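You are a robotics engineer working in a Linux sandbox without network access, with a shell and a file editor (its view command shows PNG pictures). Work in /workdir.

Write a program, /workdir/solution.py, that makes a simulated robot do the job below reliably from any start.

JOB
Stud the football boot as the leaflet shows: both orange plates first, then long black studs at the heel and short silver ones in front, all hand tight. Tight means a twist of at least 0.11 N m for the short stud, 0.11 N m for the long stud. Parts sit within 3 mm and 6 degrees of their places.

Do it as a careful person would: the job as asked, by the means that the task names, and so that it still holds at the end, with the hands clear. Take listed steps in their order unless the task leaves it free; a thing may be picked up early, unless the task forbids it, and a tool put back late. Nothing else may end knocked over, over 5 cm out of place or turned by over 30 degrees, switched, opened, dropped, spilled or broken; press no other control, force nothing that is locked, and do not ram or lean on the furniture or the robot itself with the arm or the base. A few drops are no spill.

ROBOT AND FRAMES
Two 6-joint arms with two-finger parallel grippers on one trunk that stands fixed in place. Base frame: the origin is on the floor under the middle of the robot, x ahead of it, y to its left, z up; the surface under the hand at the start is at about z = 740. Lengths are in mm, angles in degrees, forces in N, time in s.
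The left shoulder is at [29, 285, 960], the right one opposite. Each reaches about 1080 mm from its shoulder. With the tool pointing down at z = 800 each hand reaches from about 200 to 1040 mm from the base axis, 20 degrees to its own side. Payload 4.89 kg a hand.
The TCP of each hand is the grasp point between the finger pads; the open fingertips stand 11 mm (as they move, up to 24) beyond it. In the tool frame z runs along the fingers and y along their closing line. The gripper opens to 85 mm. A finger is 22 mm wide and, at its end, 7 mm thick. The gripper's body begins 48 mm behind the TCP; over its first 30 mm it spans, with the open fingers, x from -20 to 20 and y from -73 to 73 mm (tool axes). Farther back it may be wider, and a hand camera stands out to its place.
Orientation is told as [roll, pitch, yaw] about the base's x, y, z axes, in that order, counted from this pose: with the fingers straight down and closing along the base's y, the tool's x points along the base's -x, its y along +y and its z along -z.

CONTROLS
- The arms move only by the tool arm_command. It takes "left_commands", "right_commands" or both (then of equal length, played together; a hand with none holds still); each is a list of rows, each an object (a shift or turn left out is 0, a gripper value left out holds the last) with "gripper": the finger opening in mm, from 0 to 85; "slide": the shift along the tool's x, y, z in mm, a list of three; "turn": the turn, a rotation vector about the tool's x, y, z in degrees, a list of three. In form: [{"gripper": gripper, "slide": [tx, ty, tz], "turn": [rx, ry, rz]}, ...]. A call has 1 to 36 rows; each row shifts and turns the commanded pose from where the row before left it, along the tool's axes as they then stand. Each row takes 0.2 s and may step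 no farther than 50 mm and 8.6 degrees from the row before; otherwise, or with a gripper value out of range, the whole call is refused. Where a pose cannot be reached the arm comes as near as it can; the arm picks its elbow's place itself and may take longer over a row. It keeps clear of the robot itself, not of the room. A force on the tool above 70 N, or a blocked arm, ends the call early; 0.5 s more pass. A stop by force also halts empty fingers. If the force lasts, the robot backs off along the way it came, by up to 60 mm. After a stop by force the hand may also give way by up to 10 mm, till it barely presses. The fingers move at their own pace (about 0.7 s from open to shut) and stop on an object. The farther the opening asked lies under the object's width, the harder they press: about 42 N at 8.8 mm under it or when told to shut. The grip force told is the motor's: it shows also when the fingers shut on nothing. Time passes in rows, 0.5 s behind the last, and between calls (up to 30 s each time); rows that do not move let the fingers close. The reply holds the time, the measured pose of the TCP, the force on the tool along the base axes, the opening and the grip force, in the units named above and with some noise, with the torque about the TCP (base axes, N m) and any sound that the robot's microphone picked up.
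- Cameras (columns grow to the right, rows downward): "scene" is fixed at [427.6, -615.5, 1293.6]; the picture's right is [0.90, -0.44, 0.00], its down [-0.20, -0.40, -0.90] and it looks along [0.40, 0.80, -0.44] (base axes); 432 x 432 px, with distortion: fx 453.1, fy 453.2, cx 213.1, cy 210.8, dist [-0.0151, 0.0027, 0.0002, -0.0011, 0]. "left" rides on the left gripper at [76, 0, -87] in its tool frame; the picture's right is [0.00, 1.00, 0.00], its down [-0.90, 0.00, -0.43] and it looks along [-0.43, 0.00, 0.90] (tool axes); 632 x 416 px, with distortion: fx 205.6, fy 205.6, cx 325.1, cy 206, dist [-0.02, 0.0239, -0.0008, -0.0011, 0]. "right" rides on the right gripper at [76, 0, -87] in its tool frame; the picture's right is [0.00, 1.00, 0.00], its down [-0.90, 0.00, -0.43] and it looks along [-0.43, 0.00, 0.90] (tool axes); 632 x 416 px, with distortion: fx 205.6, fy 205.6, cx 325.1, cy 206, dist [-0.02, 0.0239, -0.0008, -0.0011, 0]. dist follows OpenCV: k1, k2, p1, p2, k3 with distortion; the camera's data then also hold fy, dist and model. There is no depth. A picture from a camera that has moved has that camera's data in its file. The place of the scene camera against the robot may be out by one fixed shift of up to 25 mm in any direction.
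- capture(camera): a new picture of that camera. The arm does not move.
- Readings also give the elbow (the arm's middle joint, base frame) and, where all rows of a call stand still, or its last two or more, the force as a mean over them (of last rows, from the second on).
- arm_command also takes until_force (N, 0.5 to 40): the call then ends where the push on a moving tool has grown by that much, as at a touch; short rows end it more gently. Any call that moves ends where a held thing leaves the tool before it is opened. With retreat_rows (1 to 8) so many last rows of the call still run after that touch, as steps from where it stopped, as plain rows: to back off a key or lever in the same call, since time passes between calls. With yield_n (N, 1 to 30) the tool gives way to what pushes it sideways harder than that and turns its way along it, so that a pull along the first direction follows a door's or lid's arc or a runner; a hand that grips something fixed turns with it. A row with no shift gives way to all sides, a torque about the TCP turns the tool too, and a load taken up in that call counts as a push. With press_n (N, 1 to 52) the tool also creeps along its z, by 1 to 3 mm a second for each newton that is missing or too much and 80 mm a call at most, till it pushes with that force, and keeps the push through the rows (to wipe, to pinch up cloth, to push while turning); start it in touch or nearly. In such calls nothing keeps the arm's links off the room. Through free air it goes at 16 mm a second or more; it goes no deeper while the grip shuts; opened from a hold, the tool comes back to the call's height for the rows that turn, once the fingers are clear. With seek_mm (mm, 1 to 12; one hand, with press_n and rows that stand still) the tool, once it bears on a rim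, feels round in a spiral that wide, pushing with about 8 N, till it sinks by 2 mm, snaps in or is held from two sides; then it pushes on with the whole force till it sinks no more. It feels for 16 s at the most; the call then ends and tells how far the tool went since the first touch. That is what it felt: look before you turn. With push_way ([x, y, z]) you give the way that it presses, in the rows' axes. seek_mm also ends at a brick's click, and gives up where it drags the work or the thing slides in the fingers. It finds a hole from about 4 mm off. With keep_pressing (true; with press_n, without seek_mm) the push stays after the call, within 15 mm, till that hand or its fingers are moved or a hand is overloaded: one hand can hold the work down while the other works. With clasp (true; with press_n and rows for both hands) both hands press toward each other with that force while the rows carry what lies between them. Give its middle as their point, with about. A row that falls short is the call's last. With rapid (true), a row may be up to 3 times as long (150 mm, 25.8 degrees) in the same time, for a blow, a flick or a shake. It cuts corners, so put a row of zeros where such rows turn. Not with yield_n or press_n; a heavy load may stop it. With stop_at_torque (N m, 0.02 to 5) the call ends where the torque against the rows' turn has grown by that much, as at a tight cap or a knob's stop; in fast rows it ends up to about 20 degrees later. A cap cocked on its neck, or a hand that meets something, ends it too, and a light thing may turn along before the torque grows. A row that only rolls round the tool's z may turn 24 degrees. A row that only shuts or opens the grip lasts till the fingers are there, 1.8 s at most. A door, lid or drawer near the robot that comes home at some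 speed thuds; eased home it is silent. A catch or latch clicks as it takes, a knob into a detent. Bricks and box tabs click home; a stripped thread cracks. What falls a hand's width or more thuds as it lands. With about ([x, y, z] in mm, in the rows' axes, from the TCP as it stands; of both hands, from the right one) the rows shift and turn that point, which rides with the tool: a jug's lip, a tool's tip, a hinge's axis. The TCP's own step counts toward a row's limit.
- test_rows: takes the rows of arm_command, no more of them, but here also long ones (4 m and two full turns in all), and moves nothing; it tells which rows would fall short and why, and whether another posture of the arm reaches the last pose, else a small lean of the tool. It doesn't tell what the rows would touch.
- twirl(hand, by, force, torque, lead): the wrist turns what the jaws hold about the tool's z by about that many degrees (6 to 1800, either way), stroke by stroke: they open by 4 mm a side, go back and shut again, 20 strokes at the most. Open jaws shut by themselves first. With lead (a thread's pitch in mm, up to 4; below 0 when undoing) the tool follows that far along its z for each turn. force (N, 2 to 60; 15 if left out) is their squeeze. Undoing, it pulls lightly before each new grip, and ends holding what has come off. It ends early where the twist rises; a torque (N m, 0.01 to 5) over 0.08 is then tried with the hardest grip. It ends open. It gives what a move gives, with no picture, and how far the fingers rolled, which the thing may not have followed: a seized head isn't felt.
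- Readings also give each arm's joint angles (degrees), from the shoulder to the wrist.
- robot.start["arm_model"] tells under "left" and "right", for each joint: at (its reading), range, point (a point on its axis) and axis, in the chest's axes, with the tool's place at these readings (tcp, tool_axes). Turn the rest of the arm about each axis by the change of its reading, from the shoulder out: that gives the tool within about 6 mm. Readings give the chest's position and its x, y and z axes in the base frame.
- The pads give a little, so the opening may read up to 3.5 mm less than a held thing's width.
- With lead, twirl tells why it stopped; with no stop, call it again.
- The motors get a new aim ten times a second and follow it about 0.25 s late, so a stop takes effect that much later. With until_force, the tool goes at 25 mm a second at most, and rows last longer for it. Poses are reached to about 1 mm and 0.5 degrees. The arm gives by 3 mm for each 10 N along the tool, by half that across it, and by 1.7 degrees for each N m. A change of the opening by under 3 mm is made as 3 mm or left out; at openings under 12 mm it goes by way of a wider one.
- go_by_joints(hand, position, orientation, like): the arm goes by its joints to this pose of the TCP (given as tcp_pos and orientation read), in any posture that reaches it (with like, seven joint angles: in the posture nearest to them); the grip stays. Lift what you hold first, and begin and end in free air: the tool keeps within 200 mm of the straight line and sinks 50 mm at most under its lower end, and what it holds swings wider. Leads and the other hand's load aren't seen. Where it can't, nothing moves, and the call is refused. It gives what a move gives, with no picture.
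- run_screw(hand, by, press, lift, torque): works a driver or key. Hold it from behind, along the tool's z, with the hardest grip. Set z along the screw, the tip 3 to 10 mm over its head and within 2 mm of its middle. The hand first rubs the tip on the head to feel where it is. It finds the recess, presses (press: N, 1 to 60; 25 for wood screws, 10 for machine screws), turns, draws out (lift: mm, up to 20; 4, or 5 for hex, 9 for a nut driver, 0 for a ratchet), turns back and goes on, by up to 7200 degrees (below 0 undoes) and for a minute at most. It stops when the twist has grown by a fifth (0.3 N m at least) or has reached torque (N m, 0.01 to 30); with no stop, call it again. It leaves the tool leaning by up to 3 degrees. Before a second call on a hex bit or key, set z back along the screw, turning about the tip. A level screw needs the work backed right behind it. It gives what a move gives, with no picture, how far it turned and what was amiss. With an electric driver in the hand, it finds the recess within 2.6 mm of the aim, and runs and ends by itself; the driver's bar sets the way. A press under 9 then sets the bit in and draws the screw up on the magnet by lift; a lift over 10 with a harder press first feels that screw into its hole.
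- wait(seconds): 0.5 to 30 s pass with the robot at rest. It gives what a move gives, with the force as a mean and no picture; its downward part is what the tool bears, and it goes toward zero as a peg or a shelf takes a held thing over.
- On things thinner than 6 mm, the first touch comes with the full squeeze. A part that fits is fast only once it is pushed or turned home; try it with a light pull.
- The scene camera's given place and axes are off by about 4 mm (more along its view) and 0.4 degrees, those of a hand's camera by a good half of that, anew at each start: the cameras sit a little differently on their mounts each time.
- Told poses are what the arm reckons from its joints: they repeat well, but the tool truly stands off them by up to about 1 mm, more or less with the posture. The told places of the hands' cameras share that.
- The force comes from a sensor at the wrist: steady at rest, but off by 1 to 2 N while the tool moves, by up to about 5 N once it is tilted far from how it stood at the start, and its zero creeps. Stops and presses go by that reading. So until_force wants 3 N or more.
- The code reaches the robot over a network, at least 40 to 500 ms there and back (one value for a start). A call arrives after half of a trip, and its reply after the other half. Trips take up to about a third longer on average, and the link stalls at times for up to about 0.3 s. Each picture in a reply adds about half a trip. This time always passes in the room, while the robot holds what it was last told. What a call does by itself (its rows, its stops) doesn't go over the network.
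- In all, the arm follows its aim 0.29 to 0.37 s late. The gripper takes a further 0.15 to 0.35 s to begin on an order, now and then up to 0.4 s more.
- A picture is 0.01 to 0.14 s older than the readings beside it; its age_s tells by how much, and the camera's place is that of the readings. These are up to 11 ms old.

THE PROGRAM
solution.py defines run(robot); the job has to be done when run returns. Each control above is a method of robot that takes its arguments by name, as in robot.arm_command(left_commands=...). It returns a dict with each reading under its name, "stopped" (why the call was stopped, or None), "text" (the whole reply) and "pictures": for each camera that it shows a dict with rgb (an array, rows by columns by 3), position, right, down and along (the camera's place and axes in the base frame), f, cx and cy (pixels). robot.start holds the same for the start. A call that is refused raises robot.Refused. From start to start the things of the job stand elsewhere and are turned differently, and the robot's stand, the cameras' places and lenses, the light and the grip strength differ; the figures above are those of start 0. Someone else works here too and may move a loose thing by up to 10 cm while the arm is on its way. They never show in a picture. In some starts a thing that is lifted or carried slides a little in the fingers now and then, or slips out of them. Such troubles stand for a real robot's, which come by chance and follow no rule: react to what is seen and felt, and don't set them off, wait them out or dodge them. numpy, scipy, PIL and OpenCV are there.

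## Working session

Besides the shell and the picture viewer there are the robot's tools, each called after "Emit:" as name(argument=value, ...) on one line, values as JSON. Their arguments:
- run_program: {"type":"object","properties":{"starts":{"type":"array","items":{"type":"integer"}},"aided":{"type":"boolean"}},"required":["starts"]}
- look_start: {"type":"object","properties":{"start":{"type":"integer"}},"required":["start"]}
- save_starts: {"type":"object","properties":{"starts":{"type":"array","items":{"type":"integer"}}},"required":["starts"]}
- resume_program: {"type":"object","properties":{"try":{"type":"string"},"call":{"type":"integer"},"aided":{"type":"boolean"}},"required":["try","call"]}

Start 0 reads:
t: 0.0
left_tcp_pos: [533.2, 174.1, 1136.5]
left_orientation: [-0.1, -0.1, -0.1]
left_ft_force: [0.0, 0.0, 0.0]
left_ft_torque: [0.0, 0.0, 0.0]
left_finger_gap: 85.1
left_grasp_force: 0.0
left_joint angles: [12.9, 3.2, 0.0, 87.7, 91.0, 89.9, 12.8]
left_elbow: [82.1, 408.1, 1384.0]
right_tcp_pos: [569.1, -201.9, 1126.9]
right_orientation: [0.0, 0.0, 0.0]
right_ft_force: [0.0, 0.0, 0.0]
right_ft_torque: [0.0, 0.0, 0.0]
right_finger_gap: 85.1
right_grasp_force: 0.1
right_joint angles: [9.2, 6.1, 0.0, 85.8, 92.0, 90.0, 9.2]
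right_elbow: [104.1, -405.9, 1382.8]
chest position: [0.1, -0.1, 960.3]
chest axes: [[1.0, 0.0, 0.0], [0.0, 1.0, 0.0], [0.0, 0.0, 1.0]]
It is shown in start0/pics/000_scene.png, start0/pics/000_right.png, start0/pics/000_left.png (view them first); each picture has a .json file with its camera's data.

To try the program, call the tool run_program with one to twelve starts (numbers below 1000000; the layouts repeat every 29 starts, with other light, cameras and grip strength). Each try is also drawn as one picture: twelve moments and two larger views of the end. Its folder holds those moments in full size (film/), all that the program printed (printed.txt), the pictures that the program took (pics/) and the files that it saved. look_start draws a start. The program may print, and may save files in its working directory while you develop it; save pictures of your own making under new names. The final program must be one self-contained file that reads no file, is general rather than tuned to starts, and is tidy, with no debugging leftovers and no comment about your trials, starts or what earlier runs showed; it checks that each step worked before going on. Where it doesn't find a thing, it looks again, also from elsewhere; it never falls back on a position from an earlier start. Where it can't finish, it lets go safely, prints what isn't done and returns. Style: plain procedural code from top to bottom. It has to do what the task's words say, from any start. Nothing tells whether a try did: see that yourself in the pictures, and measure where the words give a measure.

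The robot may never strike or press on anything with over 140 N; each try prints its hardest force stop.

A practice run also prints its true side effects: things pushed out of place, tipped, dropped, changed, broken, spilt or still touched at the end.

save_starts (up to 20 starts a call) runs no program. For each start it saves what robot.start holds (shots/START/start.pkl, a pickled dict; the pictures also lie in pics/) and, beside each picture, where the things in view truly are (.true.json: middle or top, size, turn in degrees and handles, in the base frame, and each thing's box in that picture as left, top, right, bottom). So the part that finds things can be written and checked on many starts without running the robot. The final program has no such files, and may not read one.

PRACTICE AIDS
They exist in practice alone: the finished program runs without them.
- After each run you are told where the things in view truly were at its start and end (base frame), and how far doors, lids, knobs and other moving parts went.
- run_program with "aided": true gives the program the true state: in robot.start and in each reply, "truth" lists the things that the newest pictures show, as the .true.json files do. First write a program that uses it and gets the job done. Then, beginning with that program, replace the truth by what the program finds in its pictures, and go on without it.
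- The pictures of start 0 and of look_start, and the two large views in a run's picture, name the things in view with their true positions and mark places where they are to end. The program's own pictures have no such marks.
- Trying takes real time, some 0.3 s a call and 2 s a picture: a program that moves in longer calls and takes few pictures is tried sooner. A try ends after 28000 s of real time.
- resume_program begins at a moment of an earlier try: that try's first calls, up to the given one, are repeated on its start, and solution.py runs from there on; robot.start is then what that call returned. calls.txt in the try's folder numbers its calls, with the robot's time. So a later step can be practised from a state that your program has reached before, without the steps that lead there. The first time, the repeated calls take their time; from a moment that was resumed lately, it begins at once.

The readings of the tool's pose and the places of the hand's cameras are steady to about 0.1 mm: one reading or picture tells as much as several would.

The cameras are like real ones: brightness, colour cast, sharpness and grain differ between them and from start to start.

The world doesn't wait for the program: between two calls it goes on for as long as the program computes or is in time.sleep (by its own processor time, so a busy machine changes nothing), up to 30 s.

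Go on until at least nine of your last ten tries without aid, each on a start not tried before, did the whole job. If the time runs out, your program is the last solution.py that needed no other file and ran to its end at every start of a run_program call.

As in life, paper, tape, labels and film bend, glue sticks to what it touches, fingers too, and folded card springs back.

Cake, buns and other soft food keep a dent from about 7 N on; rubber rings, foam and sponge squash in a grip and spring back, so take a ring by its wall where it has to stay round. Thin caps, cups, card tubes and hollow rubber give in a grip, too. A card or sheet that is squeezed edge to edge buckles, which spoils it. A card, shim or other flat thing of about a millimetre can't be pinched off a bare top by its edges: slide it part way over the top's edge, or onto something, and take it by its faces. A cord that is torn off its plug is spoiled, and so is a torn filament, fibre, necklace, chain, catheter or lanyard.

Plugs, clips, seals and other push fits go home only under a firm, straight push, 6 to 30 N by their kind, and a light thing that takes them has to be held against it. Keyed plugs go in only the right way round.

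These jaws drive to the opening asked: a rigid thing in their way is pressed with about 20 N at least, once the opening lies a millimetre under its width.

```bash
cd /workdir; ls -laR . | head -50; cat start0/pics/*.json; nproc; python3 -V; python3 -c "import cv2, scipy, numpy; print(cv2.__version__, scipy.__version__, numpy.__version__)"
```

```text
.:
total 16
drwxr-xr-x  4 agent agent 4096 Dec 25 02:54 .
drwxr-xr-x 22 root  root  4096 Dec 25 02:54 ..
drwxr-xr-x  2 agent agent 4096 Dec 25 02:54 pics
drwxr-xr-x  3 agent agent 4096 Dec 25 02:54 start0

./pics:
total 8
drwxr-xr-x 2 agent agent 4096 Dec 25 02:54 .
drwxr-xr-x 4 agent agent 4096 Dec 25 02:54 ..

./start0:
total 12
drwxr-xr-x 3 agent agent 4096 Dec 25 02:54 .
drwxr-xr-x 4 agent agent 4096 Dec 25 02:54 ..
drwxr-xr-x 2 agent agent 4096 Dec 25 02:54 pics

./start0/pics:
total 1016
drwxr-xr-x 2 agent agent   4096 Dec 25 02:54 .
drwxr-xr-x 3 agent agent   4096 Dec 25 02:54 ..
-rw-r--r-- 1 agent agent    272 Jan  1  1970 000_left.json
-rw-r--r-- 1 agent agent 356713 Jan  1  1970 000_left.png
-rw-r--r-- 1 agent agent    273 Jan  1  1970 000_right.json
-rw-r--r-- 1 agent agent 398685 Jan  1  1970 000_right.png
-rw-r--r-- 1 agent agent    276 Jan  1  1970 000_scene.json
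-rw-r--r-- 1 agent agent 255616 Jan  1  1970 000_scene.png
{"position": [458.8, 173.4, 1224.3], "right": [0.0015, 1.0, -0.0026], "down": [0.9018, -0.0003, 0.4321], "along": [0.4321, -0.003, -0.9018], "f": 205.6, "cx": 325.1, "cy": 206.0, "fy": 205.6, "dist": [-0.02, 0.0239, -0.0008, -0.0011, 0], "model": "radial", "age_s": 0.025}{"position": [493.2, -200.0, 1214.3], "right": [-0.0001, 1.0, -0.001], "down": [0.9027, 0.0005, 0.4302], "along": [0.4302, -0.0008, -0.9027], "f": 205.6, "cx": 325.1, "cy": 206.0, "fy": 205.6, "dist": [-0.02, 0.0239, -0.0008, -0.0011, 0], "model": "radial", "age_s": 0.036}{"position": [427.6, -615.5, 1293.6], "right": [0.8961, -0.4439, 0.0], "down": [-0.1964, -0.3965, -0.8968], "along": [0.3981, 0.8036, -0.4425], "f": 453.1, "cx": 213.1, "cy": 210.8, "fy": 453.2, "dist": [-0.0151, 0.0027, 0.0002, -0.0011, 0], "model": "radial", "age_s": 0.046}2
Python 3.13.15
4.12.0 1.16.1 2.3.5
```

View /workdir/start0/pics/000_scene.png

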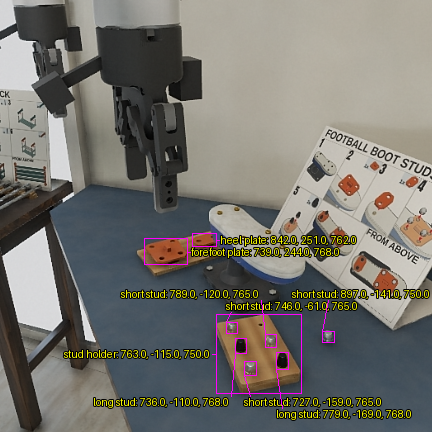

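View /workdir/start0/pics/000_left.png

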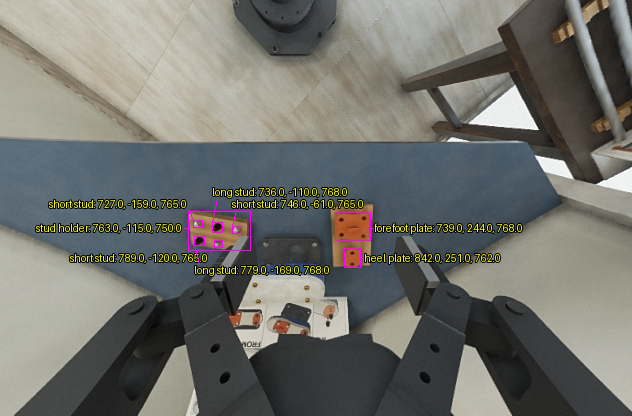

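View /workdir/start0/pics/000_right.png

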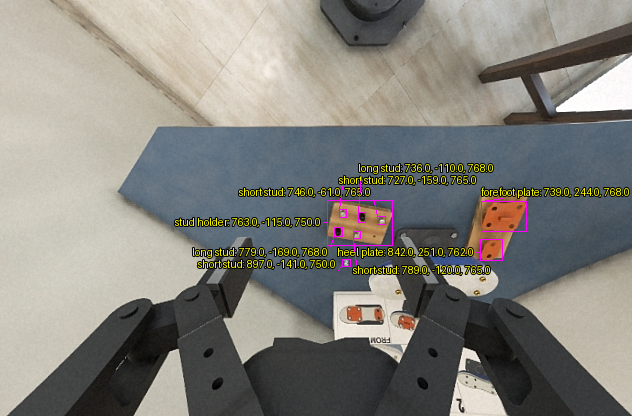

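Emit:
save_starts(starts=[0,1,2,3,4,5,6,7,8,9,10,11,12,13,14])

```text
shots/0: start.pkl, pics/000_scene.true.json, pics/000_right.true.json, pics/000_left.true.json
shots/1: start.pkl, pics/000_scene.true.json, pics/000_right.true.json, pics/000_left.true.json
shots/2: start.pkl, pics/000_scene.true.json, pics/000_right.true.json, pics/000_left.true.json
shots/3: start.pkl, pics/000_scene.true.json, pics/000_right.true.json, pics/000_left.true.json
shots/4: start.pkl, pics/000_scene.true.json, pics/000_right.true.json, pics/000_left.true.json
shots/5: start.pkl, pics/000_scene.true.json, pics/000_right.true.json, pics/000_left.true.json
shots/6: start.pkl, pics/000_scene.true.json, pics/000_right.true.json, pics/000_left.true.json
shots/7: start.pkl, pics/000_scene.true.json, pics/000_right.true.json, pics/000_left.true.json
shots/8: start.pkl, pics/000_scene.true.json, pics/000_right.true.json, pics/000_left.true.json
shots/9: start.pkl, pics/000_scene.true.json, pics/000_right.true.json, pics/000_left.true.json
shots/10: start.pkl, pics/000_scene.true.json, pics/000_right.true.json, pics/000_left.true.json
shots/11: start.pkl, pics/000_scene.true.json, pics/000_right.true.json, pics/000_left.true.json
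shots/12: start.pkl, pics/000_scene.true.json, pics/000_right.true.json, pics/000_left.true.json
shots/13: start.pkl, pics/000_scene.true.json, pics/000_right.true.json, pics/000_left.true.json
shots/14: start.pkl, pics/000_scene.true.json, pics/000_right.true.json, pics/000_left.true.json
```

Emit:
look_start(start=1)

```text
t: 0.0
left_tcp_pos: [543.6, 393.1, 1116.8]
left_orientation: [0.1, 0.1, 0.0]
left_ft_force: [0.0, 0.0, 0.0]
left_ft_torque: [0.0, 0.0, 0.0]
left_finger_gap: 85.1
left_grasp_force: 0.0
left_joint angles: [-12.8, -3.4, 0.0, 97.1, 93.6, 90.1, -12.8]
left_elbow: [37.1, 408.0, 1384.0]
right_tcp_pos: [546.7, -122.3, 1100.0]
right_orientation: [0.0, 0.0, 0.1]
right_ft_force: [0.0, 0.0, 0.0]
right_ft_torque: [0.0, 0.0, 0.0]
right_finger_gap: 85.1
right_grasp_force: 0.0
right_joint angles: [17.9, 8.7, 0.0, 86.9, 95.6, 90.0, 17.7]
right_elbow: [118.8, -393.9, 1380.0]
chest position: [-0.1, -0.2, 960.0]
chest axes: [[1.0, 0.0, 0.0], [0.0, 1.0, 0.0], [0.0, 0.0, 1.0]]
pictures: runs/002_start1/pics/000_scene.png, runs/002_start1/pics/000_right.png, runs/002_start1/pics/000_left.png
```

Emit:
save_starts(starts=[15,16,17,18,19,20,21,22,23,24,25,26,27,28])

```text
shots/15: start.pkl, pics/000_scene.true.json, pics/000_right.true.json, pics/000_left.true.json
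shots/16: start.pkl, pics/000_scene.true.json, pics/000_right.true.json, pics/000_left.true.json
shots/17: start.pkl, pics/000_scene.true.json, pics/000_right.true.json, pics/000_left.true.json
shots/18: start.pkl, pics/000_scene.true.json, pics/000_right.true.json, pics/000_left.true.json
shots/19: start.pkl, pics/000_scene.true.json, pics/000_right.true.json, pics/000_left.true.json
shots/20: start.pkl, pics/000_scene.true.json, pics/000_right.true.json, pics/000_left.true.json
shots/21: start.pkl, pics/000_scene.true.json, pics/000_right.true.json, pics/000_left.true.json
shots/22: start.pkl, pics/000_scene.true.json, pics/000_right.true.json, pics/000_left.true.json
shots/23: start.pkl, pics/000_scene.true.json, pics/000_right.true.json, pics/000_left.true.json
shots/24: start.pkl, pics/000_scene.true.json, pics/000_right.true.json, pics/000_left.true.json
shots/25: start.pkl, pics/000_scene.true.json, pics/000_right.true.json, pics/000_left.true.json
shots/26: start.pkl, pics/000_scene.true.json, pics/000_right.true.json, pics/000_left.true.json
shots/27: start.pkl, pics/000_scene.true.json, pics/000_right.true.json, pics/000_left.true.json
shots/28: start.pkl, pics/000_scene.true.json, pics/000_right.true.json, pics/000_left.true.json
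```

```bash
cd /workdir; ls shots/0 shots/0/pics; cat shots/0/pics/000_scene.true.json; echo; cat shots/0/pics/000_right.true.json; python3 -c "
import pickle
s=pickle.load(open('shots/0/start.pkl','rb'))
for k,v in s.items():
    if k!='pictures': print(k, ':', v)
for k,v in s['pictures'].items():
    print(k, {a:(b if a!='rgb' else b.shape) for a,b in v.items()})
"
```

```text
shots/0:
pics
start.pkl

shots/0/pics:
000_left.json
000_left.png
000_left.true.json
000_right.json
000_right.png
000_right.true.json
000_scene.json
000_scene.png
000_scene.true.json
{"time_s": 0.0, "things": [{"name": "forefoot plate", "centre": [739.0, 244.0, 768.0], "size": [90.0, 83.0, 16.0], "yaw": -87.0, "tilt": 0, "foot_top_z": [760.0, 776.0], "box": [144, 238, 187, 264]}, {"name": "heel plate", "centre": [842.0, 251.0, 762.0], "size": [44.0, 66.0, 5.0], "yaw": -87.0, "tilt": 0, "foot_top_z": [760.0, 765.0], "box": [192, 233, 216, 246]}, {"name": "short stud", "centre": [746.0, -61.0, 765.0], "size": [19.0, 19.0, 19.0], "yaw": -101.0, "tilt": 0, "foot_top_z": [756.0, 775.0], "box": [226, 322, 237, 333]}, {"name": "short stud", "centre": [727.0, -159.0, 765.0], "size": [19.0, 19.0, 19.0], "yaw": -101.0, "tilt": 0, "foot_top_z": [756.0, 775.0], "box": [244, 361, 256, 375]}, {"name": "short stud", "centre": [897.0, -141.0, 750.0], "size": [19.0, 19.0, 19.0], "yaw": 120.0, "tilt": 0, "foot_top_z": [740.0, 759.0], "box": [322, 331, 334, 342]}, {"name": "short stud", "centre": [789.0, -120.0, 765.0], "size": [19.0, 19.0, 19.0], "yaw": -101.0, "tilt": 0, "foot_top_z": [756.0, 775.0], "box": [265, 334, 276, 347]}, {"name": "long stud", "centre": [736.0, -110.0, 768.0], "size": [19.0, 19.0, 24.0], "yaw": -101.0, "tilt": 0, "foot_top_z": [756.0, 780.0], "box": [235, 338, 246, 353]}, {"name": "long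 stud", "centre": [779.0, -169.0, 768.0], "size": [19.0, 19.0, 24.0], "yaw": -101.0, "tilt": 0, "foot_top_z": [756.0, 780.0], "box": [276, 352, 288, 369]}, {"name": "stud holder", "centre": [763.0, -115.0, 750.0], "size": [150.0, 100.0, 20.0], "yaw": -101.0, "tilt": 0, "foot_top_z": [740.0, 760.0], "box": [216, 314, 301, 393]}]}
{"time_s": 0.0, "things": [{"name": "forefoot plate", "centre": [739.0, 244.0, 768.0], "size": [90.0, 83.0, 16.0], "yaw": -87.0, "tilt": 0, "foot_top_z": [760.0, 776.0], "box": [481, 201, 526, 231]}, {"name": "heel plate", "centre": [842.0, 251.0, 762.0], "size": [44.0, 66.0, 5.0], "yaw": -87.0, "tilt": 0, "foot_top_z": [760.0, 765.0], "box": [480, 239, 502, 260]}, {"name": "short stud", "centre": [746.0, -61.0, 765.0], "size": [19.0, 19.0, 19.0], "yaw": -101.0, "tilt": 0, "foot_top_z": [756.0, 775.0], "box": [377, 216, 385, 224]}, {"name": "short stud", "centre": [727.0, -159.0, 765.0], "size": [19.0, 19.0, 19.0], "yaw": -101.0, "tilt": 0, "foot_top_z": [756.0, 775.0], "box": [339, 209, 346, 217]}, {"name": "short stud", "centre": [897.0, -141.0, 750.0], "size": [19.0, 19.0, 19.0], "yaw": 120.0, "tilt": 0, "foot_top_z": [740.0, 759.0], "box": [342, 259, 350, 266]}, {"name": "short stud", "centre": [789.0, -120.0, 765.0], "size": [19.0, 19.0, 19.0], "yaw": -101.0, "tilt": 0, "foot_top_z": [756.0, 775.0], "box": [353, 231, 360, 238]}, {"name": "long stud", "centre": [736.0, -110.0, 768.0], "size": [19.0, 19.0, 24.0], "yaw": -101.0, "tilt": 0, "foot_top_z": [756.0, 780.0], "box": [358, 212, 365, 222]}, {"name": "long stud", "centre": [779.0, -169.0, 768.0], "size": [19.0, 19.0, 24.0], "yaw": -101.0, "tilt": 0, "foot_top_z": [756.0, 780.0], "box": [334, 227, 342, 236]}, {"name": "stud holder", "centre": [763.0, -115.0, 750.0], "size": [150.0, 100.0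, 20.0], "yaw": -101.0, "tilt": 0, "foot_top_z": [740.0, 760.0], "box": [327, 200, 392, 245]}]}stopped : None
text : t: 0.0
left_tcp_pos: [533.2, 174.1, 1136.5]
left_orientation: [-0.1, -0.1, -0.1]
left_ft_force: [0.0, 0.0, 0.0]
left_ft_torque: [0.0, 0.0, 0.0]
left_finger_gap: 85.1
left_grasp_force: 0.0
left_joint angles: [12.9, 3.2, 0.0, 87.7, 91.0, 89.9, 12.8]
left_elbow: [82.1, 408.1, 1384.0]
right_tcp_pos: [569.1, -201.9, 1126.9]
right_orientation: [0.0, 0.0, 0.0]
right_ft_force: [0.0, 0.0, 0.0]
right_ft_torque: [0.0, 0.0, 0.0]
right_finger_gap: 85.1
right_grasp_force: 0.1
right_joint angles: [9.2, 6.1, 0.0, 85.8, 92.0, 90.0, 9.2]
right_elbow: [104.1, -405.9, 1382.8]
chest position: [0.1, -0.1, 960.3]
chest axes: [[1.0, 0.0, 0.0], [0.0, 1.0, 0.0], [0.0, 0.0, 1.0]]
t : 0.0
left_tcp_pos : [533.2, 174.1, 1136.5]
left_orientation : [-0.1, -0.1, -0.1]
left_ft_force : [0.0, 0.0, 0.0]
left_ft_torque : [0.0, 0.0, 0.0]
left_finger_gap : 85.1
left_grasp_force : 0.0
left_joint angles : [12.9, 3.2, 0.0, 87.7, 91.0, 89.9, 12.8]
left_elbow : [82.1, 408.1, 1384.0]
right_tcp_pos : [569.1, -201.9, 1126.9]
right_orientation : [0.0, 0.0, 0.0]
right_ft_force : [0.0, 0.0, 0.0]
right_ft_torque : [0.0, 0.0, 0.0]
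right_finger_gap : 85.1
right_grasp_force : 0.1
right_joint angles : [9.2, 6.1, 0.0, 85.8, 92.0, 90.0, 9.2]
right_elbow : [104.1, -405.9, 1382.8]
chest position : [0.1, -0.1, 960.3]
chest axes : [[1.0, 0.0, 0.0], [0.0, 1.0, 0.0], [0.0, 0.0, 1.0]]
arm_model : {'left': {'at': [12.89, 3.21, 0.0, 87.68, 91.03, 89.95, 12.78], 'range': [[-170.0, 170.0], [-95.0, 112.0], [0.0, 0.0], [2.0, 164.0], [-66.0, 273.0], [-170.0, 170.0], [-175.0, 175.0]], 'point': [[60.0, 420.0, 0.0], [29.2, 285.5, 0.0], [29.2, 285.5, 0.0], [81.7, 407.9, 424.3], [463.7, 320.4, 418.2], [435.4, 196.6, 418.2], [533.1, 174.2, 318.5]], 'axis': [[0.0, 0.0, -1.0], [0.2231, 0.9748, 0.0], [0.0, 0.0, 0.0], [0.2231, 0.9748, 0.0], [-0.2231, -0.9748, 0.0], [0.9748, -0.2231, 0.0024], [-0.0022, 0.0014, 1.0]], 'slides': [False, False, False, False, False, False, False], 'tcp': [533.4, 174.0, 176.4], 'tool_axes': [[-1.0, 0.002, -0.0022], [0.002, 1.0, -0.0014], [0.0022, -0.0014, -1.0]]}, 'right': {'at': [9.18, 6.14, 0.0, 85.84, 91.99, 89.99, 9.2], 'range': [[-170.0, 170.0], [-95.0, 112.0], [0.0, 0.0], [2.0, 164.0], [-66.0, 273.0], [-170.0, 170.0], [-175.0, 175.0]], 'point': [[60.0, -420.0, 0.0], [38.0, -283.8, 0.0], [38.0, -283.8, 0.0], [103.8, -405.8, 422.6], [490.5, -343.4, 409.0], [470.3, -218.0, 409.0], [569.0, -202.0, 309.0]], 'axis': [[0.0, 0.0, 1.0], [-0.1595, 0.9872, 0.0], [0.0, 0.0, 0.0], [-0.1595, 0.9872, 0.0], [0.1595, -0.9872, 0.0], [-0.9872, -0.1595, -0.0002], [0.0002, 0.0001, -1.0]], 'slides': [False, False, False, False, False, False, False], 'tcp': [569.0, -202.0, 167.0], 'tool_axes': [[-1.0, 0.0004, -0.0002], [0.0004, 1.0, 0.0001], [0.0002, 0.0001, -1.0]]}}
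scene {'position': array([ 427.6, -615.5, 1293.6]), 'right': array([ 0.8961, -0.4439,  0.    ]), 'down': array([-0.1964, -0.3965, -0.8968]), 'along': array([ 0.3981,  0.8036, -0.4425]), 'f': 453.1, 'cx': 213.1, 'cy': 210.8, 'fy': 453.2, 'dist': array([-0.0151,  0.0027,  0.0002, -0.0011,  0.    ]), 'model': 'radial', 'age_s': 0.046, 'rgb': (432, 432, 3)}
right {'position': array([ 493.2, -200. , 1214.3]), 'right': array([-1.e-04,  1.e+00, -1.e-03]), 'down': array([9.027e-01, 5.000e-04, 4.302e-01]), 'along': array([ 4.302e-01, -8.000e-04, -9.027e-01]), 'f': 205.6, 'cx': 325.1, 'cy': 206.0, 'fy': 205.6, 'dist': array([-0.02  ,  0.0239, -0.0008, -0.0011,  0.    ]), 'model': 'radial', 'age_s': 0.036, 'rgb': (416, 632, 3)}
left {'position': array([ 458.8,  173.4, 1224.3]), 'right': array([ 0.0015,  1.    , -0.0026]), 'down': array([ 9.018e-01, -3.000e-04,  4.321e-01]), 'along': array([ 0.4321, -0.003 , -0.9018]), 'f': 205.6, 'cx': 325.1, 'cy': 206.0, 'fy': 205.6, 'dist': array([-0.02  ,  0.0239, -0.0008, -0.0011,  0.    ]), 'model': 'radial', 'age_s': 0.025, 'rgb': (416, 632, 3)}
```

```bash
cd /workdir; mkdir -p dev v; cat > dev/mont.py <<'E'
import pickle, numpy as np, cv2, json
ims=[]
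for i in range(29):
    s=pickle.load(open(f'shots/{i}/start.pkl','rb'))
    im=s['pictures']['scene']['rgb'][:,:,::-1].copy()
    cv2.putText(im,str(i),(5,25),0,0.9,(0,0,255),2)
    ims.append(im)
ims.append(np.zeros_like(ims[0]))
for k in range(3):
    sub=ims[k*12:(k+1)*12]
    while len(sub)%4: sub.append(np.zeros_like(ims[0]))
    cv2.imwrite(f'v/scene{k}.png',np.vstack([np.hstack(sub[j:j+4]) for j in range(0,len(sub),4)]))
for i in range(29):
    T={}
    for c in ['scene','left','right']:
        for t in json.load(open(f'shots/{i}/pics/000_{c}.true.json'))['things']:
            T[(t['name'],tuple(t['centre']))]=t
    s=pickle.load(open(f'shots/{i}/start.pkl','rb'))
    print(i, s['left_tcp_pos'], s['right_tcp_pos'], s['pictures']['scene']['position'])
    for k,t in sorted(T.items()):
        print('    ',t['name'],t['centre'],t['size'],t['yaw'],t['tilt'],t['foot_top_z'])
E
python3 dev/mont.py > v/truth.txt; head -130 v/truth.txt
```

```text
0 [533.2, 174.1, 1136.5] [569.1, -201.9, 1126.9] [ 427.6 -615.5 1293.6]
     forefoot plate [739.0, 244.0, 768.0] [90.0, 83.0, 16.0] -87.0 0 [760.0, 776.0]
     heel plate [842.0, 251.0, 762.0] [44.0, 66.0, 5.0] -87.0 0 [760.0, 765.0]
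     long stud [736.0, -110.0, 768.0] [19.0, 19.0, 24.0] -101.0 0 [756.0, 780.0]
     long stud [779.0, -169.0, 768.0] [19.0, 19.0, 24.0] -101.0 0 [756.0, 780.0]
     short stud [727.0, -159.0, 765.0] [19.0, 19.0, 19.0] -101.0 0 [756.0, 775.0]
     short stud [746.0, -61.0, 765.0] [19.0, 19.0, 19.0] -101.0 0 [756.0, 775.0]
     short stud [789.0, -120.0, 765.0] [19.0, 19.0, 19.0] -101.0 0 [756.0, 775.0]
     short stud [897.0, -141.0, 750.0] [19.0, 19.0, 19.0] 120.0 0 [740.0, 759.0]
     stud holder [763.0, -115.0, 750.0] [150.0, 100.0, 20.0] -101.0 0 [740.0, 760.0]
1 [543.6, 393.1, 1116.8] [546.7, -122.3, 1100.0] [ 335.6  958.2 1194.5]
     forefoot plate [812.0, 530.0, 768.0] [90.0, 83.0, 16.0] -107.0 0 [760.0, 776.0]
     heel plate [911.0, 501.0, 762.0] [44.0, 66.0, 5.0] -107.0 0 [760.0, 765.0]
     long stud [726.0, 27.0, 768.0] [19.0, 19.0, 24.0] -72.0 0 [756.0, 780.0]
     long stud [793.0, -4.0, 768.0] [19.0, 19.0, 24.0] -72.0 0 [756.0, 780.0]
     short stud [711.0, 75.0, 765.0] [19.0, 19.0, 19.0] -72.0 0 [756.0, 775.0]
     short stud [741.0, -20.0, 765.0] [19.0, 19.0, 19.0] -72.0 0 [756.0, 775.0]
     short stud [778.0, 44.0, 765.0] [19.0, 19.0, 19.0] -72.0 0 [756.0, 775.0]
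     short stud [907.0, 110.0, 750.0] [19.0, 19.0, 19.0] 22.0 0 [740.0, 759.0]
     stud holder [752.0, 35.0, 750.0] [150.0, 100.0, 20.0] -72.0 0 [740.0, 760.0]
2 [628.5, 394.3, 1099.3] [513.1, -224.7, 1164.8] [ 120.9 -487.1 1141.5]
     forefoot plate [797.0, 382.0, 768.0] [90.0, 83.0, 16.0] -67.0 0 [760.0, 776.0]
     heel plate [891.0, 423.0, 762.0] [44.0, 66.0, 5.0] -67.0 0 [760.0, 765.0]
     long stud [763.0, -103.0, 768.0] [19.0, 19.0, 24.0] -59.0 0 [756.0, 780.0]
     long stud [835.0, -118.0, 768.0] [19.0, 19.0, 24.0] -59.0 0 [756.0, 780.0]
     plate rest [838.0, 400.0, 750.0] [110.0, 200.0, 20.0] -67.0 0 [740.0, 760.0]
     short stud [737.0, -60.0, 765.0] [19.0, 19.0, 19.0] -59.0 0 [756.0, 775.0]
     short stud [789.0, -146.0, 765.0] [19.0, 19.0, 19.0] -59.0 0 [756.0, 775.0]
     short stud [809.0, -75.0, 765.0] [19.0, 19.0, 19.0] -59.0 0 [756.0, 775.0]
     short stud [841.0, 4.0, 749.0] [19.0, 19.0, 19.0] 120.0 97 [737.0, 761.0]
3 [578.5, 169.6, 1092.5] [561.2, -237.2, 1105.4] [ 300.1 -602.3 1282.9]
     forefoot plate [715.0, 213.0, 768.0] [90.0, 83.0, 16.0] -64.0 0 [760.0, 776.0]
     heel plate [807.0, 259.0, 762.0] [44.0, 66.0, 5.0] -64.0 0 [760.0, 765.0]
     long stud [748.0, -173.0, 768.0] [19.0, 19.0, 24.0] -118.0 0 [756.0, 780.0]
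     long stud [821.0, -268.0, 748.0] [19.0, 19.0, 24.0] -164.0 100 [735.0, 761.0]
     plate rest [755.0, 233.0, 750.0] [110.0, 200.0, 20.0] -64.0 0 [740.0, 760.0]
     short stud [724.0, -217.0, 765.0] [19.0, 19.0, 19.0] -118.0 0 [756.0, 775.0]
     short stud [772.0, -128.0, 765.0] [19.0, 19.0, 19.0] -118.0 0 [756.0, 775.0]
     short stud [796.0, -198.0, 765.0] [19.0, 19.0, 19.0] -118.0 0 [756.0, 775.0]
     short stud [819.0, -154.0, 765.0] [19.0, 19.0, 19.0] -118.0 0 [756.0, 775.0]
     stud holder [772.0, -185.0, 750.0] [150.0, 100.0, 20.0] -118.0 0 [740.0, 760.0]
4 [543.9, 135.6, 1153.8] [676.6, -398.4, 1081.7] [ 205.6 -572.5 1250.3]
     forefoot plate [828.0, 276.0, 768.0] [90.0, 83.0, 16.0] -53.0 0 [760.0, 776.0]
     heel plate [909.0, 339.0, 762.0] [44.0, 66.0, 5.0] -53.0 0 [760.0, 765.0]
     long stud [830.0, -226.0, 768.0] [19.0, 19.0, 24.0] -114.0 0 [756.0, 780.0]
     long stud [859.0, -294.0, 768.0] [19.0, 19.0, 24.0] -114.0 0 [756.0, 780.0]
     short stud [810.0, -272.0, 765.0] [19.0, 19.0, 19.0] -114.0 0 [756.0, 775.0]
     short stud [851.0, -180.0, 765.0] [19.0, 19.0, 19.0] -114.0 0 [756.0, 775.0]
     short stud [880.0, -248.0, 765.0] [19.0, 19.0, 19.0] -114.0 0 [756.0, 775.0]
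     short stud [965.0, -229.0, 749.0] [19.0, 19.0, 19.0] 69.0 97 [735.0, 763.0]
     stud holder [855.0, -237.0, 750.0] [150.0, 100.0, 20.0] -114.0 0 [740.0, 760.0]
5 [523.6, 200.6, 1136.9] [592.7, -282.6, 1108.5] [ 214.7 -633.1 1186.3]
     forefoot plate [737.0, 297.0, 768.0] [90.0, 83.0, 16.0] -67.0 0 [760.0, 776.0]
     heel plate [831.0, 338.0, 762.0] [44.0, 66.0, 5.0] -67.0 0 [760.0, 765.0]
     long stud [692.0, -228.0, 768.0] [19.0, 19.0, 24.0] -127.0 0 [756.0, 780.0]
     long stud [706.0, -300.0, 768.0] [19.0, 19.0, 24.0] -127.0 0 [756.0, 780.0]
     short stud [663.0, -268.0, 765.0] [19.0, 19.0, 19.0] -127.0 0 [756.0, 775.0]
     short stud [722.0, -188.0, 765.0] [19.0, 19.0, 19.0] -127.0 0 [756.0, 775.0]
     short stud [736.0, -260.0, 765.0] [19.0, 19.0, 19.0] -127.0 0 [756.0, 775.0]
     short stud [896.0, -131.0, 750.0] [19.0, 19.0, 19.0] -5.0 0 [740.0, 759.0]
     stud holder [714.0, -244.0, 750.0] [150.0, 100.0, 20.0] -127.0 0 [740.0, 760.0]
6 [545.1, 130.9, 1127.2] [571.9, -279.8, 1148.2] [ 213.8 -628.6 1178.4]
     forefoot plate [681.0, 284.0, 768.0] [90.0, 83.0, 16.0] -105.0 0 [760.0, 776.0]
     heel plate [781.0, 259.0, 762.0] [44.0, 66.0, 5.0] -105.0 0 [760.0, 765.0]
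     long stud [787.0, -268.0, 768.0] [19.0, 19.0, 24.0] -71.0 0 [756.0, 780.0]
     long stud [854.0, -298.0, 768.0] [19.0, 19.0, 24.0] -71.0 0 [756.0, 780.0]
     plate rest [725.0, 274.0, 750.0] [110.0, 200.0, 20.0] -105.0 0 [740.0, 760.0]
     short stud [771.0, -221.0, 765.0] [19.0, 19.0, 19.0] -71.0 0 [756.0, 775.0]
     short stud [803.0, -316.0, 765.0] [19.0, 19.0, 19.0] -71.0 0 [756.0, 775.0]
     short stud [838.0, -251.0, 765.0] [19.0, 19.0, 19.0] -71.0 0 [756.0, 775.0]
     short stud [904.0, -110.0, 750.0] [19.0, 19.0, 19.0] -8.0 0 [740.0, 759.0]
7 [536.0, 163.4, 1154.3] [538.4, -336.0, 1077.1] [  -9.4  893.4 1409.3]
     forefoot plate [815.0, 283.0, 768.0] [90.0, 83.0, 16.0] -60.0 0 [760.0, 776.0]
     heel plate [903.0, 335.0, 762.0] [44.0, 66.0, 5.0] -60.0 0 [760.0, 765.0]
     long stud [669.0, -242.0, 768.0] [19.0, 19.0, 24.0] -82.0 0 [756.0, 780.0]
     long stud [729.0, -284.0, 768.0] [19.0, 19.0, 24.0] -82.0 0 [756.0, 780.0]
     short stud [662.0, -192.0, 765.0] [19.0, 19.0, 19.0] -82.0 0 [756.0, 775.0]
     short stud [676.0, -292.0, 765.0] [19.0, 19.0, 19.0] -82.0 0 [756.0, 775.0]
     short stud [723.0, -235.0, 765.0] [19.0, 19.0, 19.0] -82.0 0 [756.0, 775.0]
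     short stud [781.0, -168.0, 749.0] [19.0, 19.0, 19.0] 105.0 97 [735.0, 763.0]
     stud holder [696.0, -238.0, 750.0] [150.0, 100.0, 20.0] -82.0 0 [740.0, 760.0]
8 [530.2, 181.5, 1103.4] [530.4, -339.9, 1179.2] [ 106.5 -958.1 1418.2]
     forefoot plate [765.0, 297.0, 768.0] [90.0, 83.0, 16.0] -129.0 0 [760.0, 776.0]
     heel plate [846.0, 234.0, 762.0] [44.0, 66.0, 5.0] -129.0 0 [760.0, 765.0]
     long stud [720.0, -285.0, 768.0] [19.0, 19.0, 24.0] -121.0 0 [756.0, 780.0]
     long stud [740.0, -356.0, 768.0] [19.0, 19.0, 24.0] -121.0 0 [756.0, 780.0]
     short stud [694.0, -328.0, 765.0] [19.0, 19.0, 19.0] -121.0 0 [756.0, 775.0]
     short stud [746.0, -243.0, 765.0] [19.0, 19.0, 19.0] -121.0 0 [756.0, 775.0]
     short stud [766.0, -313.0, 765.0] [19.0, 19.0, 19.0] -121.0 0 [756.0, 775.0]
     short stud [865.0, -186.0, 750.0] [19.0, 19.0, 19.0] 139.0 0 [740.0, 759.0]
9 [547.5, 121.3, 1147.0] [538.7, -329.0, 1139.0] [ 136.1 -534.5 1295. ]
     forefoot plate [701.0, 270.0, 768.0] [90.0, 83.0, 16.0] -90.0 0 [760.0, 776.0]
     heel plate [804.0, 271.0, 762.0] [44.0, 66.0, 5.0] -90.0 0 [760.0, 765.0]
     long stud [783.0, -268.0, 768.0] [19.0, 19.0, 24.0] -63.0 0 [756.0, 780.0]
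     long stud [854.0, -289.0, 768.0] [19.0, 19.0, 24.0] -63.0 0 [756.0, 780.0]
     short stud [760.0, -224.0, 765.0] [19.0, 19.0, 19.0] -63.0 0 [756.0, 775.0]
     short stud [806.0, -313.0, 765.0] [19.0, 19.0, 19.0] -63.0 0 [756.0, 775.0]
     short stud [809.0, -199.0, 765.0] [19.0, 19.0, 19.0] -63.0 0 [756.0, 775.0]
     short stud [831.0, -244.0, 765.0] [19.0, 19.0, 19.0] -63.0 0 [756.0, 775.0]
10 [545.6, 128.4, 1107.6] [496.6, -259.9, 1168.2] [ 384.   723.7 1100.8]
     forefoot plate [725.0, 183.0, 768.0] [90.0, 83.0, 16.0] -62.0 0 [760.0, 776.0]
     heel plate [814.0, 233.0, 762.0] [44.0, 66.0, 5.0] -62.0 0 [760.0, 765.0]
     long stud [653.0, -237.0, 768.0] [19.0, 19.0, 24.0] -76.0 0 [756.0, 780.0]
     long stud [717.0, -273.0, 768.0] [19.0, 19.0, 24.0] -76.0 0 [756.0, 780.0]
     plate rest [763.0, 205.0, 750.0] [110.0, 200.0, 20.0] -62.0 0 [740.0, 760.0]
     short stud [641.0, -189.0, 765.0] [19.0, 19.0, 19.0] -76.0 0 [756.0, 775.0]
     short stud [665.0, -286.0, 765.0] [19.0, 19.0, 19.0] -76.0 0 [756.0, 775.0]
     short stud [693.0, -176.0, 765.0] [19.0, 19.0, 19.0] -76.0 0 [756.0, 775.0]
     short stud [705.0, -224.0, 765.0] [19.0, 19.0, 19.0] -76.0 0 [756.0, 775.0]
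11 [530.4, 181.7, 1106.5] [590.2, -345.1, 1116.5] [ 232.8 -680.9 1116.6]
     forefoot plate [718.0, 148.0, 768.0] [90.0, 83.0, 16.0] -84.0 0 [760.0, 776.0]
     heel plate [820.0, 160.0, 762.0] [44.0, 66.0, 5.0] -84.0 0 [760.0, 765.0]
     long stud [791.0, -278.0, 768.0] [19.0, 19.0, 24.0] -87.0 0 [756.0, 780.0]
     long stud [880.0, -309.0, 751.0] [19.0, 19.0, 24.0] -33.0 29 [735.0, 768.0]
     plate rest [763.0, 154.0, 750.0] [110.0, 200.0, 20.0] -84.0 0 [740.0, 760.0]
     short stud [789.0, -228.0, 765.0] [19.0, 19.0, 19.0] -87.0 0 [756.0, 775.0]
     short stud [794.0, -328.0, 765.0] [19.0, 19.0, 19.0] -87.0 0 [756.0, 775.0]
     short stud [843.0, -226.0, 765.0] [19.0, 19.0, 19.0] -87.0 0 [756.0, 775.0]
     short stud [845.0, -276.0, 765.0] [19.0, 19.0, 19.0] -87.0 0 [756.0, 775.0]
     stud holder [818.0, -277.0, 750.0] [150.0, 100.0, 20.0] -87.0 0 [740.0, 760.0]
12 [634.1, 364.3, 1072.9] [577.0, -176.5, 1139.0] [ 574.1  171.3 1809. ]
     forefoot plate [744.0, 488.0, 768.0] [90.0, 83.0, 16.0] -89.0 0 [760.0, 776.0]
     heel plate [846.0, 491.0, 762.0] [44.0, 66.0, 5.0] -89.0 0 [760.0, 765.0]
     long stud [865.0, -61.0, 768.0] [19.0, 19.0, 24.0] -76.0 0 [756.0, 780.0]
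     long stud [929.0, -97.0, 768.0] [19.0, 19.0, 24.0] -76.0 0 [756.0, 780.0]
     plate rest [788.0, 490.0, 750.0] [110.0, 200.0, 20.0] -89.0 0 [740.0, 760.0]
     short stud [853.0, -13.0, 765.0] [19.0, 19.0, 19.0] -76.0 0 [756.0, 775.0]
     short stud [877.0, -110.0, 765.0] [19.0, 19.0, 19.0] -76.0 0 [756.0, 775.0]
     short stud [907.0, 106.0, 750.0] [19.0, 19.0, 19.0] 16.0 0 [740.0, 759.0]
     short stud [917.0, -48.0, 765.0] [19.0, 19.0, 19.0] -76.0 0 [756.0, 775.0]
```

View /workdir/v/scene0.png

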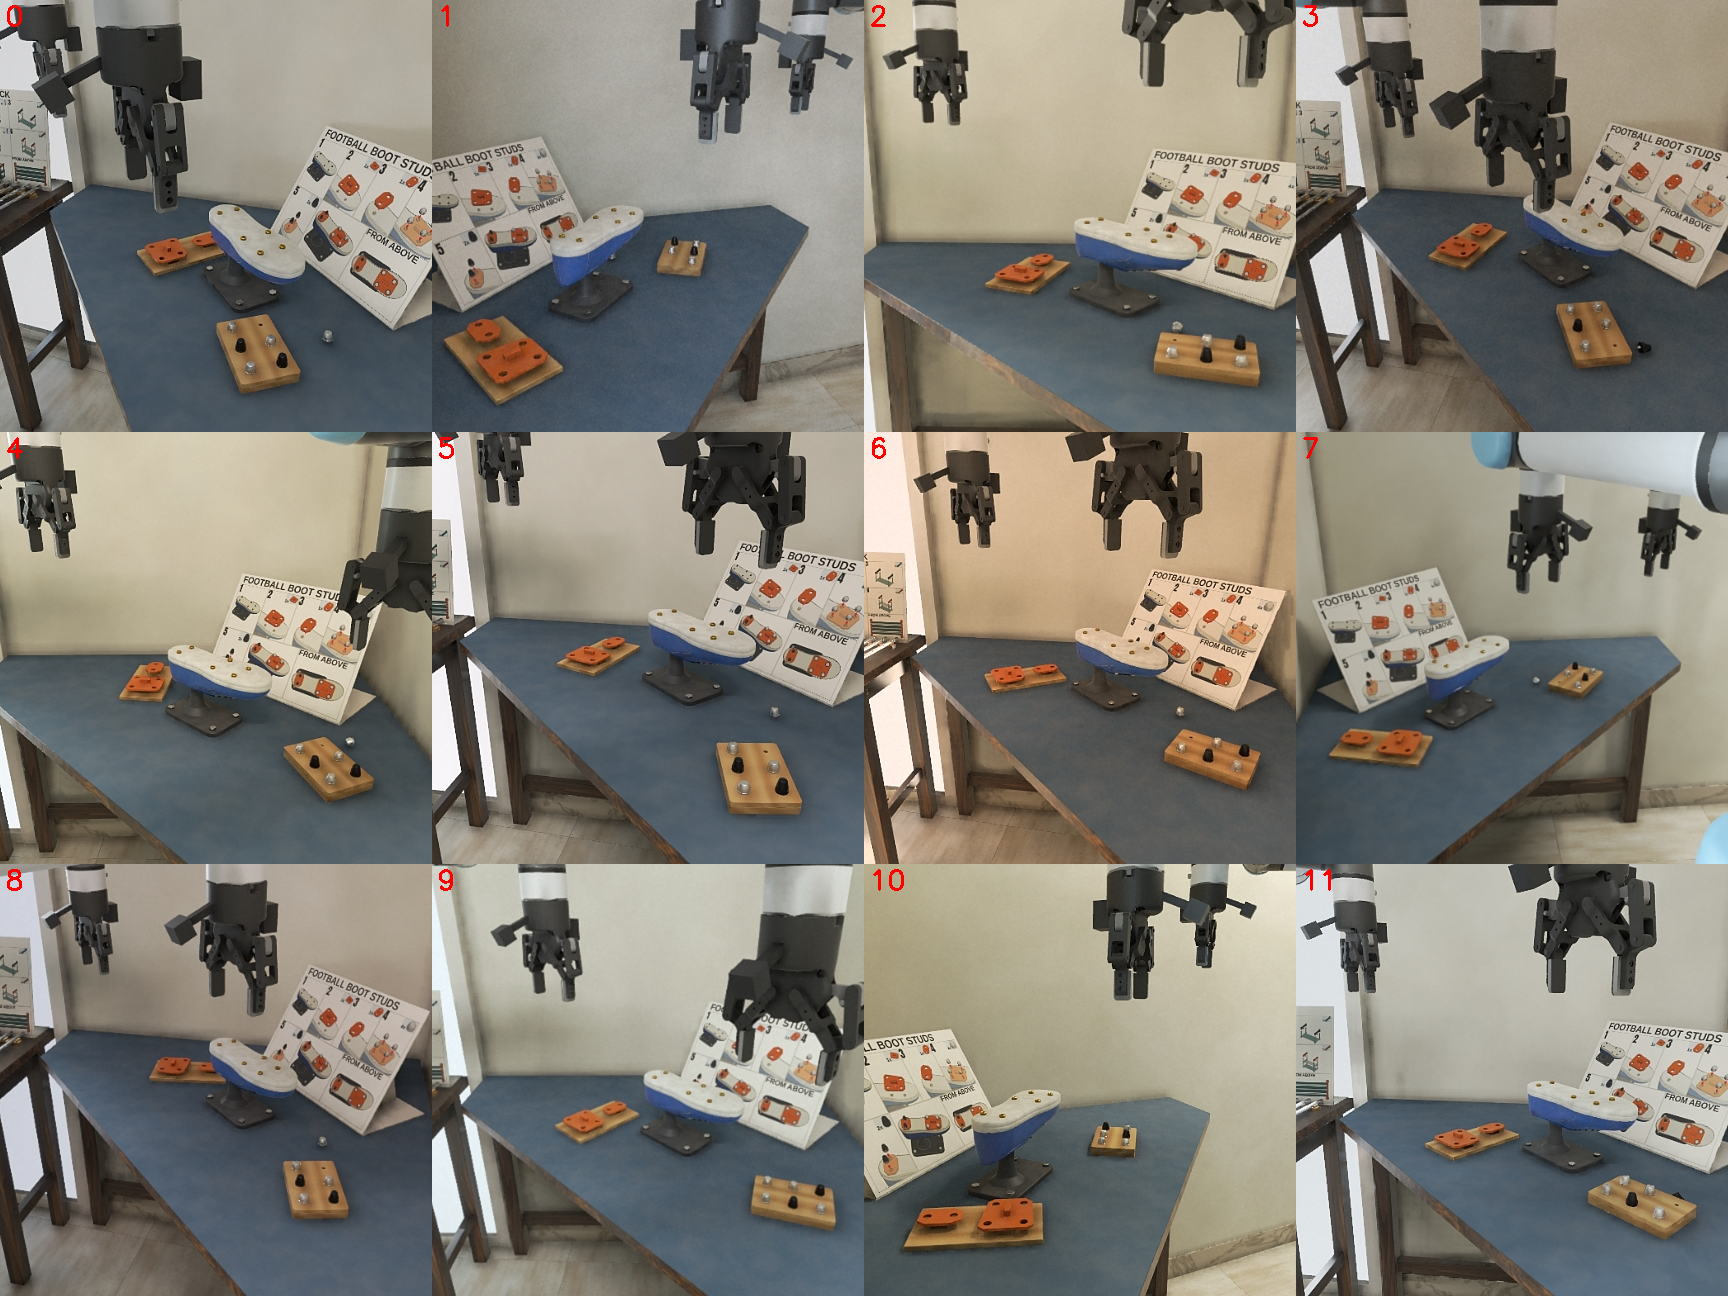

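```bash
cd /workdir; grep -E "^[0-9]|stud .*\[7[34][0-9]\.0, 7[56][0-9]\.0\]$" v/truth.txt | grep -v holder | cut -c1-120; echo; grep -E "forefoot" v/truth.txt | awk '{print $3,$4,$5,$9}' | tr '\n' ';'; grep -o "^ *[a-z ]* \[" v/truth.txt | sort | uniq -c
```

```text
0 [533.2, 174.1, 1136.5] [569.1, -201.9, 1126.9] [ 427.6 -615.5 1293.6]
     short stud [897.0, -141.0, 750.0] [19.0, 19.0, 19.0] 120.0 0 [740.0, 759.0]
1 [543.6, 393.1, 1116.8] [546.7, -122.3, 1100.0] [ 335.6  958.2 1194.5]
     short stud [907.0, 110.0, 750.0] [19.0, 19.0, 19.0] 22.0 0 [740.0, 759.0]
2 [628.5, 394.3, 1099.3] [513.1, -224.7, 1164.8] [ 120.9 -487.1 1141.5]
     short stud [841.0, 4.0, 749.0] [19.0, 19.0, 19.0] 120.0 97 [737.0, 761.0]
3 [578.5, 169.6, 1092.5] [561.2, -237.2, 1105.4] [ 300.1 -602.3 1282.9]
     long stud [821.0, -268.0, 748.0] [19.0, 19.0, 24.0] -164.0 100 [735.0, 761.0]
4 [543.9, 135.6, 1153.8] [676.6, -398.4, 1081.7] [ 205.6 -572.5 1250.3]
     short stud [965.0, -229.0, 749.0] [19.0, 19.0, 19.0] 69.0 97 [735.0, 763.0]
5 [523.6, 200.6, 1136.9] [592.7, -282.6, 1108.5] [ 214.7 -633.1 1186.3]
     short stud [896.0, -131.0, 750.0] [19.0, 19.0, 19.0] -5.0 0 [740.0, 759.0]
6 [545.1, 130.9, 1127.2] [571.9, -279.8, 1148.2] [ 213.8 -628.6 1178.4]
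     short stud [904.0, -110.0, 750.0] [19.0, 19.0, 19.0] -8.0 0 [740.0, 759.0]
7 [536.0, 163.4, 1154.3] [538.4, -336.0, 1077.1] [  -9.4  893.4 1409.3]
     short stud [781.0, -168.0, 749.0] [19.0, 19.0, 19.0] 105.0 97 [735.0, 763.0]
8 [530.2, 181.5, 1103.4] [530.4, -339.9, 1179.2] [ 106.5 -958.1 1418.2]
     short stud [865.0, -186.0, 750.0] [19.0, 19.0, 19.0] 139.0 0 [740.0, 759.0]
9 [547.5, 121.3, 1147.0] [538.7, -329.0, 1139.0] [ 136.1 -534.5 1295. ]
10 [545.6, 128.4, 1107.6] [496.6, -259.9, 1168.2] [ 384.   723.7 1100.8]
11 [530.4, 181.7, 1106.5] [590.2, -345.1, 1116.5] [ 232.8 -680.9 1116.6]
     long stud [880.0, -309.0, 751.0] [19.0, 19.0, 24.0] -33.0 29 [735.0, 768.0]
12 [634.1, 364.3, 1072.9] [577.0, -176.5, 1139.0] [ 574.1  171.3 1809. ]
     short stud [907.0, 106.0, 750.0] [19.0, 19.0, 19.0] 16.0 0 [740.0, 759.0]
13 [656.0, 321.7, 1098.4] [625.5, -290.7, 1082.6] [-108.6  935.5 1256.8]
     short stud [907.0, -130.0, 750.0] [19.0, 19.0, 19.0] -101.0 0 [740.0, 759.0]
14 [563.3, 240.3, 1079.8] [491.6, -269.4, 1173.6] [ 212.6 -993.  1363.8]
     short stud [778.0, -145.0, 750.0] [19.0, 19.0, 19.0] 140.0 0 [740.0, 759.0]
15 [570.8, 386.0, 1122.9] [533.0, -173.7, 1085.0] [ 187.9  703.9 1297.8]
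     short stud [902.0, 36.0, 750.0] [19.0, 19.0, 19.0] 135.0 0 [740.0, 759.0]
16 [611.2, 300.2, 1096.7] [525.7, -193.8, 1170.6] [ 427.6  791.  1099.8]
17 [528.9, 184.8, 1135.1] [581.8, -257.9, 1102.3] [ 364.6 -671.7 1098. ]
     short stud [906.0, -111.0, 749.0] [19.0, 19.0, 19.0] -149.0 97 [737.0, 761.0]
18 [532.1, 176.3, 1110.5] [631.0, -309.1, 1101.4] [ 112.8 -529.9 1170.2]
     short stud [843.0, -187.0, 750.0] [19.0, 19.0, 19.0] -165.0 0 [740.0, 759.0]
19 [517.6, 215.1, 1170.5] [607.7, -337.8, 1125.2] [ 351.8 -710.2 1091.8]
     short stud [767.0, -80.0, 750.0] [19.0, 19.0, 19.0] -90.0 0 [740.0, 759.0]
20 [463.7, 99.2, 1166.7] [576.2, -398.8, 1132.5] [ -32.5 -996.2 1157.8]
21 [629.9, 321.7, 1133.8] [540.6, -150.2, 1105.5] [ 348.7 -582.5 1115.2]
     short stud [905.0, -3.0, 750.0] [19.0, 19.0, 19.0] 153.0 0 [740.0, 759.0]
22 [536.5, 164.3, 1120.2] [548.7, -312.0, 1093.2] [ -76.4  878.2 1138.9]
     short stud [867.0, -181.0, 750.0] [19.0, 19.0, 19.0] -145.0 0 [740.0, 759.0]
23 [613.3, 299.6, 1124.6] [528.8, -185.4, 1160.3] [ 205.7 -518.8 1252.3]
24 [555.1, 75.3, 1107.5] [484.8, -281.1, 1171.1] [ 206.2 -634.6 1232.1]
25 [562.4, 356.7, 1156.7] [556.7, -67.5, 1073.6] [ 453.4 -548.7 1092.2]
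     short stud [897.0, 107.0, 750.0] [19.0, 19.0, 19.0] -22.0 0 [740.0, 759.0]
26 [508.9, 233.5, 1131.8] [630.8, -315.4, 1101.9] [ 122.1 -519.2 1258.5]
     short stud [748.0, -121.0, 750.0] [19.0, 19.0, 19.0] -177.0 0 [740.0, 759.0]
27 [523.7, 198.5, 1126.0] [576.2, -303.8, 1146.5] [ 296.3  752.  1101.4]
28 [534.9, 166.7, 1119.7] [609.4, -282.8, 1129.1] [ 203.5  641.9 1309.1]
     short stud [843.0, -179.0, 750.0] [19.0, 19.0, 19.0] -135.0 0 [740.0, 759.0]

[739.0, 244.0, 768.0] -87.0;[812.0, 530.0, 768.0] -107.0;[797.0, 382.0, 768.0] -67.0;[715.0, 213.0, 768.0] -64.0;[828.0, 276.0, 768.0] -53.0;[737.0, 297.0, 768.0] -67.0;[681.0, 284.0, 768.0] -105.0;[815.0, 283.0, 768.0] -60.0;[765.0, 297.0, 768.0] -129.0;[701.0, 270.0, 768.0] -90.0;[725.0, 183.0, 768.0] -62.0;[718.0, 148.0, 768.0] -84.0;[744.0, 488.0, 768.0] -89.0;[677.0, 328.0, 768.0] -58.0;[811.0, 275.0, 768.0] -70.0;[756.0, 366.0, 768.0] -76.0;[789.0, 261.0, 768.0] -82.0;[707.0, 316.0, 768.0] -115.0;[729.0, 305.0, 768.0] -106.0;[781.0, 266.0, 768.0] -69.0;[683.0, 234.0, 768.0] -113.0;[729.0, 417.0, 768.0] -96.0;[797.0, 260.0, 768.0] -84.0;[679.0, 292.0, 768.0] -66.0;[813.0, 174.0, 768.0] -66.0;[799.0, 499.0, 768.0] -87.0;[750.0, 287.0, 768.0] -54.0;[688.0, 270.0, 768.0] -98.0;[667.0, 265.0, 768.0] -103.0;     29      forefoot plate [
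     29      heel plate [
     58      long stud [
     14      plate rest [
    116      short stud [
     19      stud holder [
```

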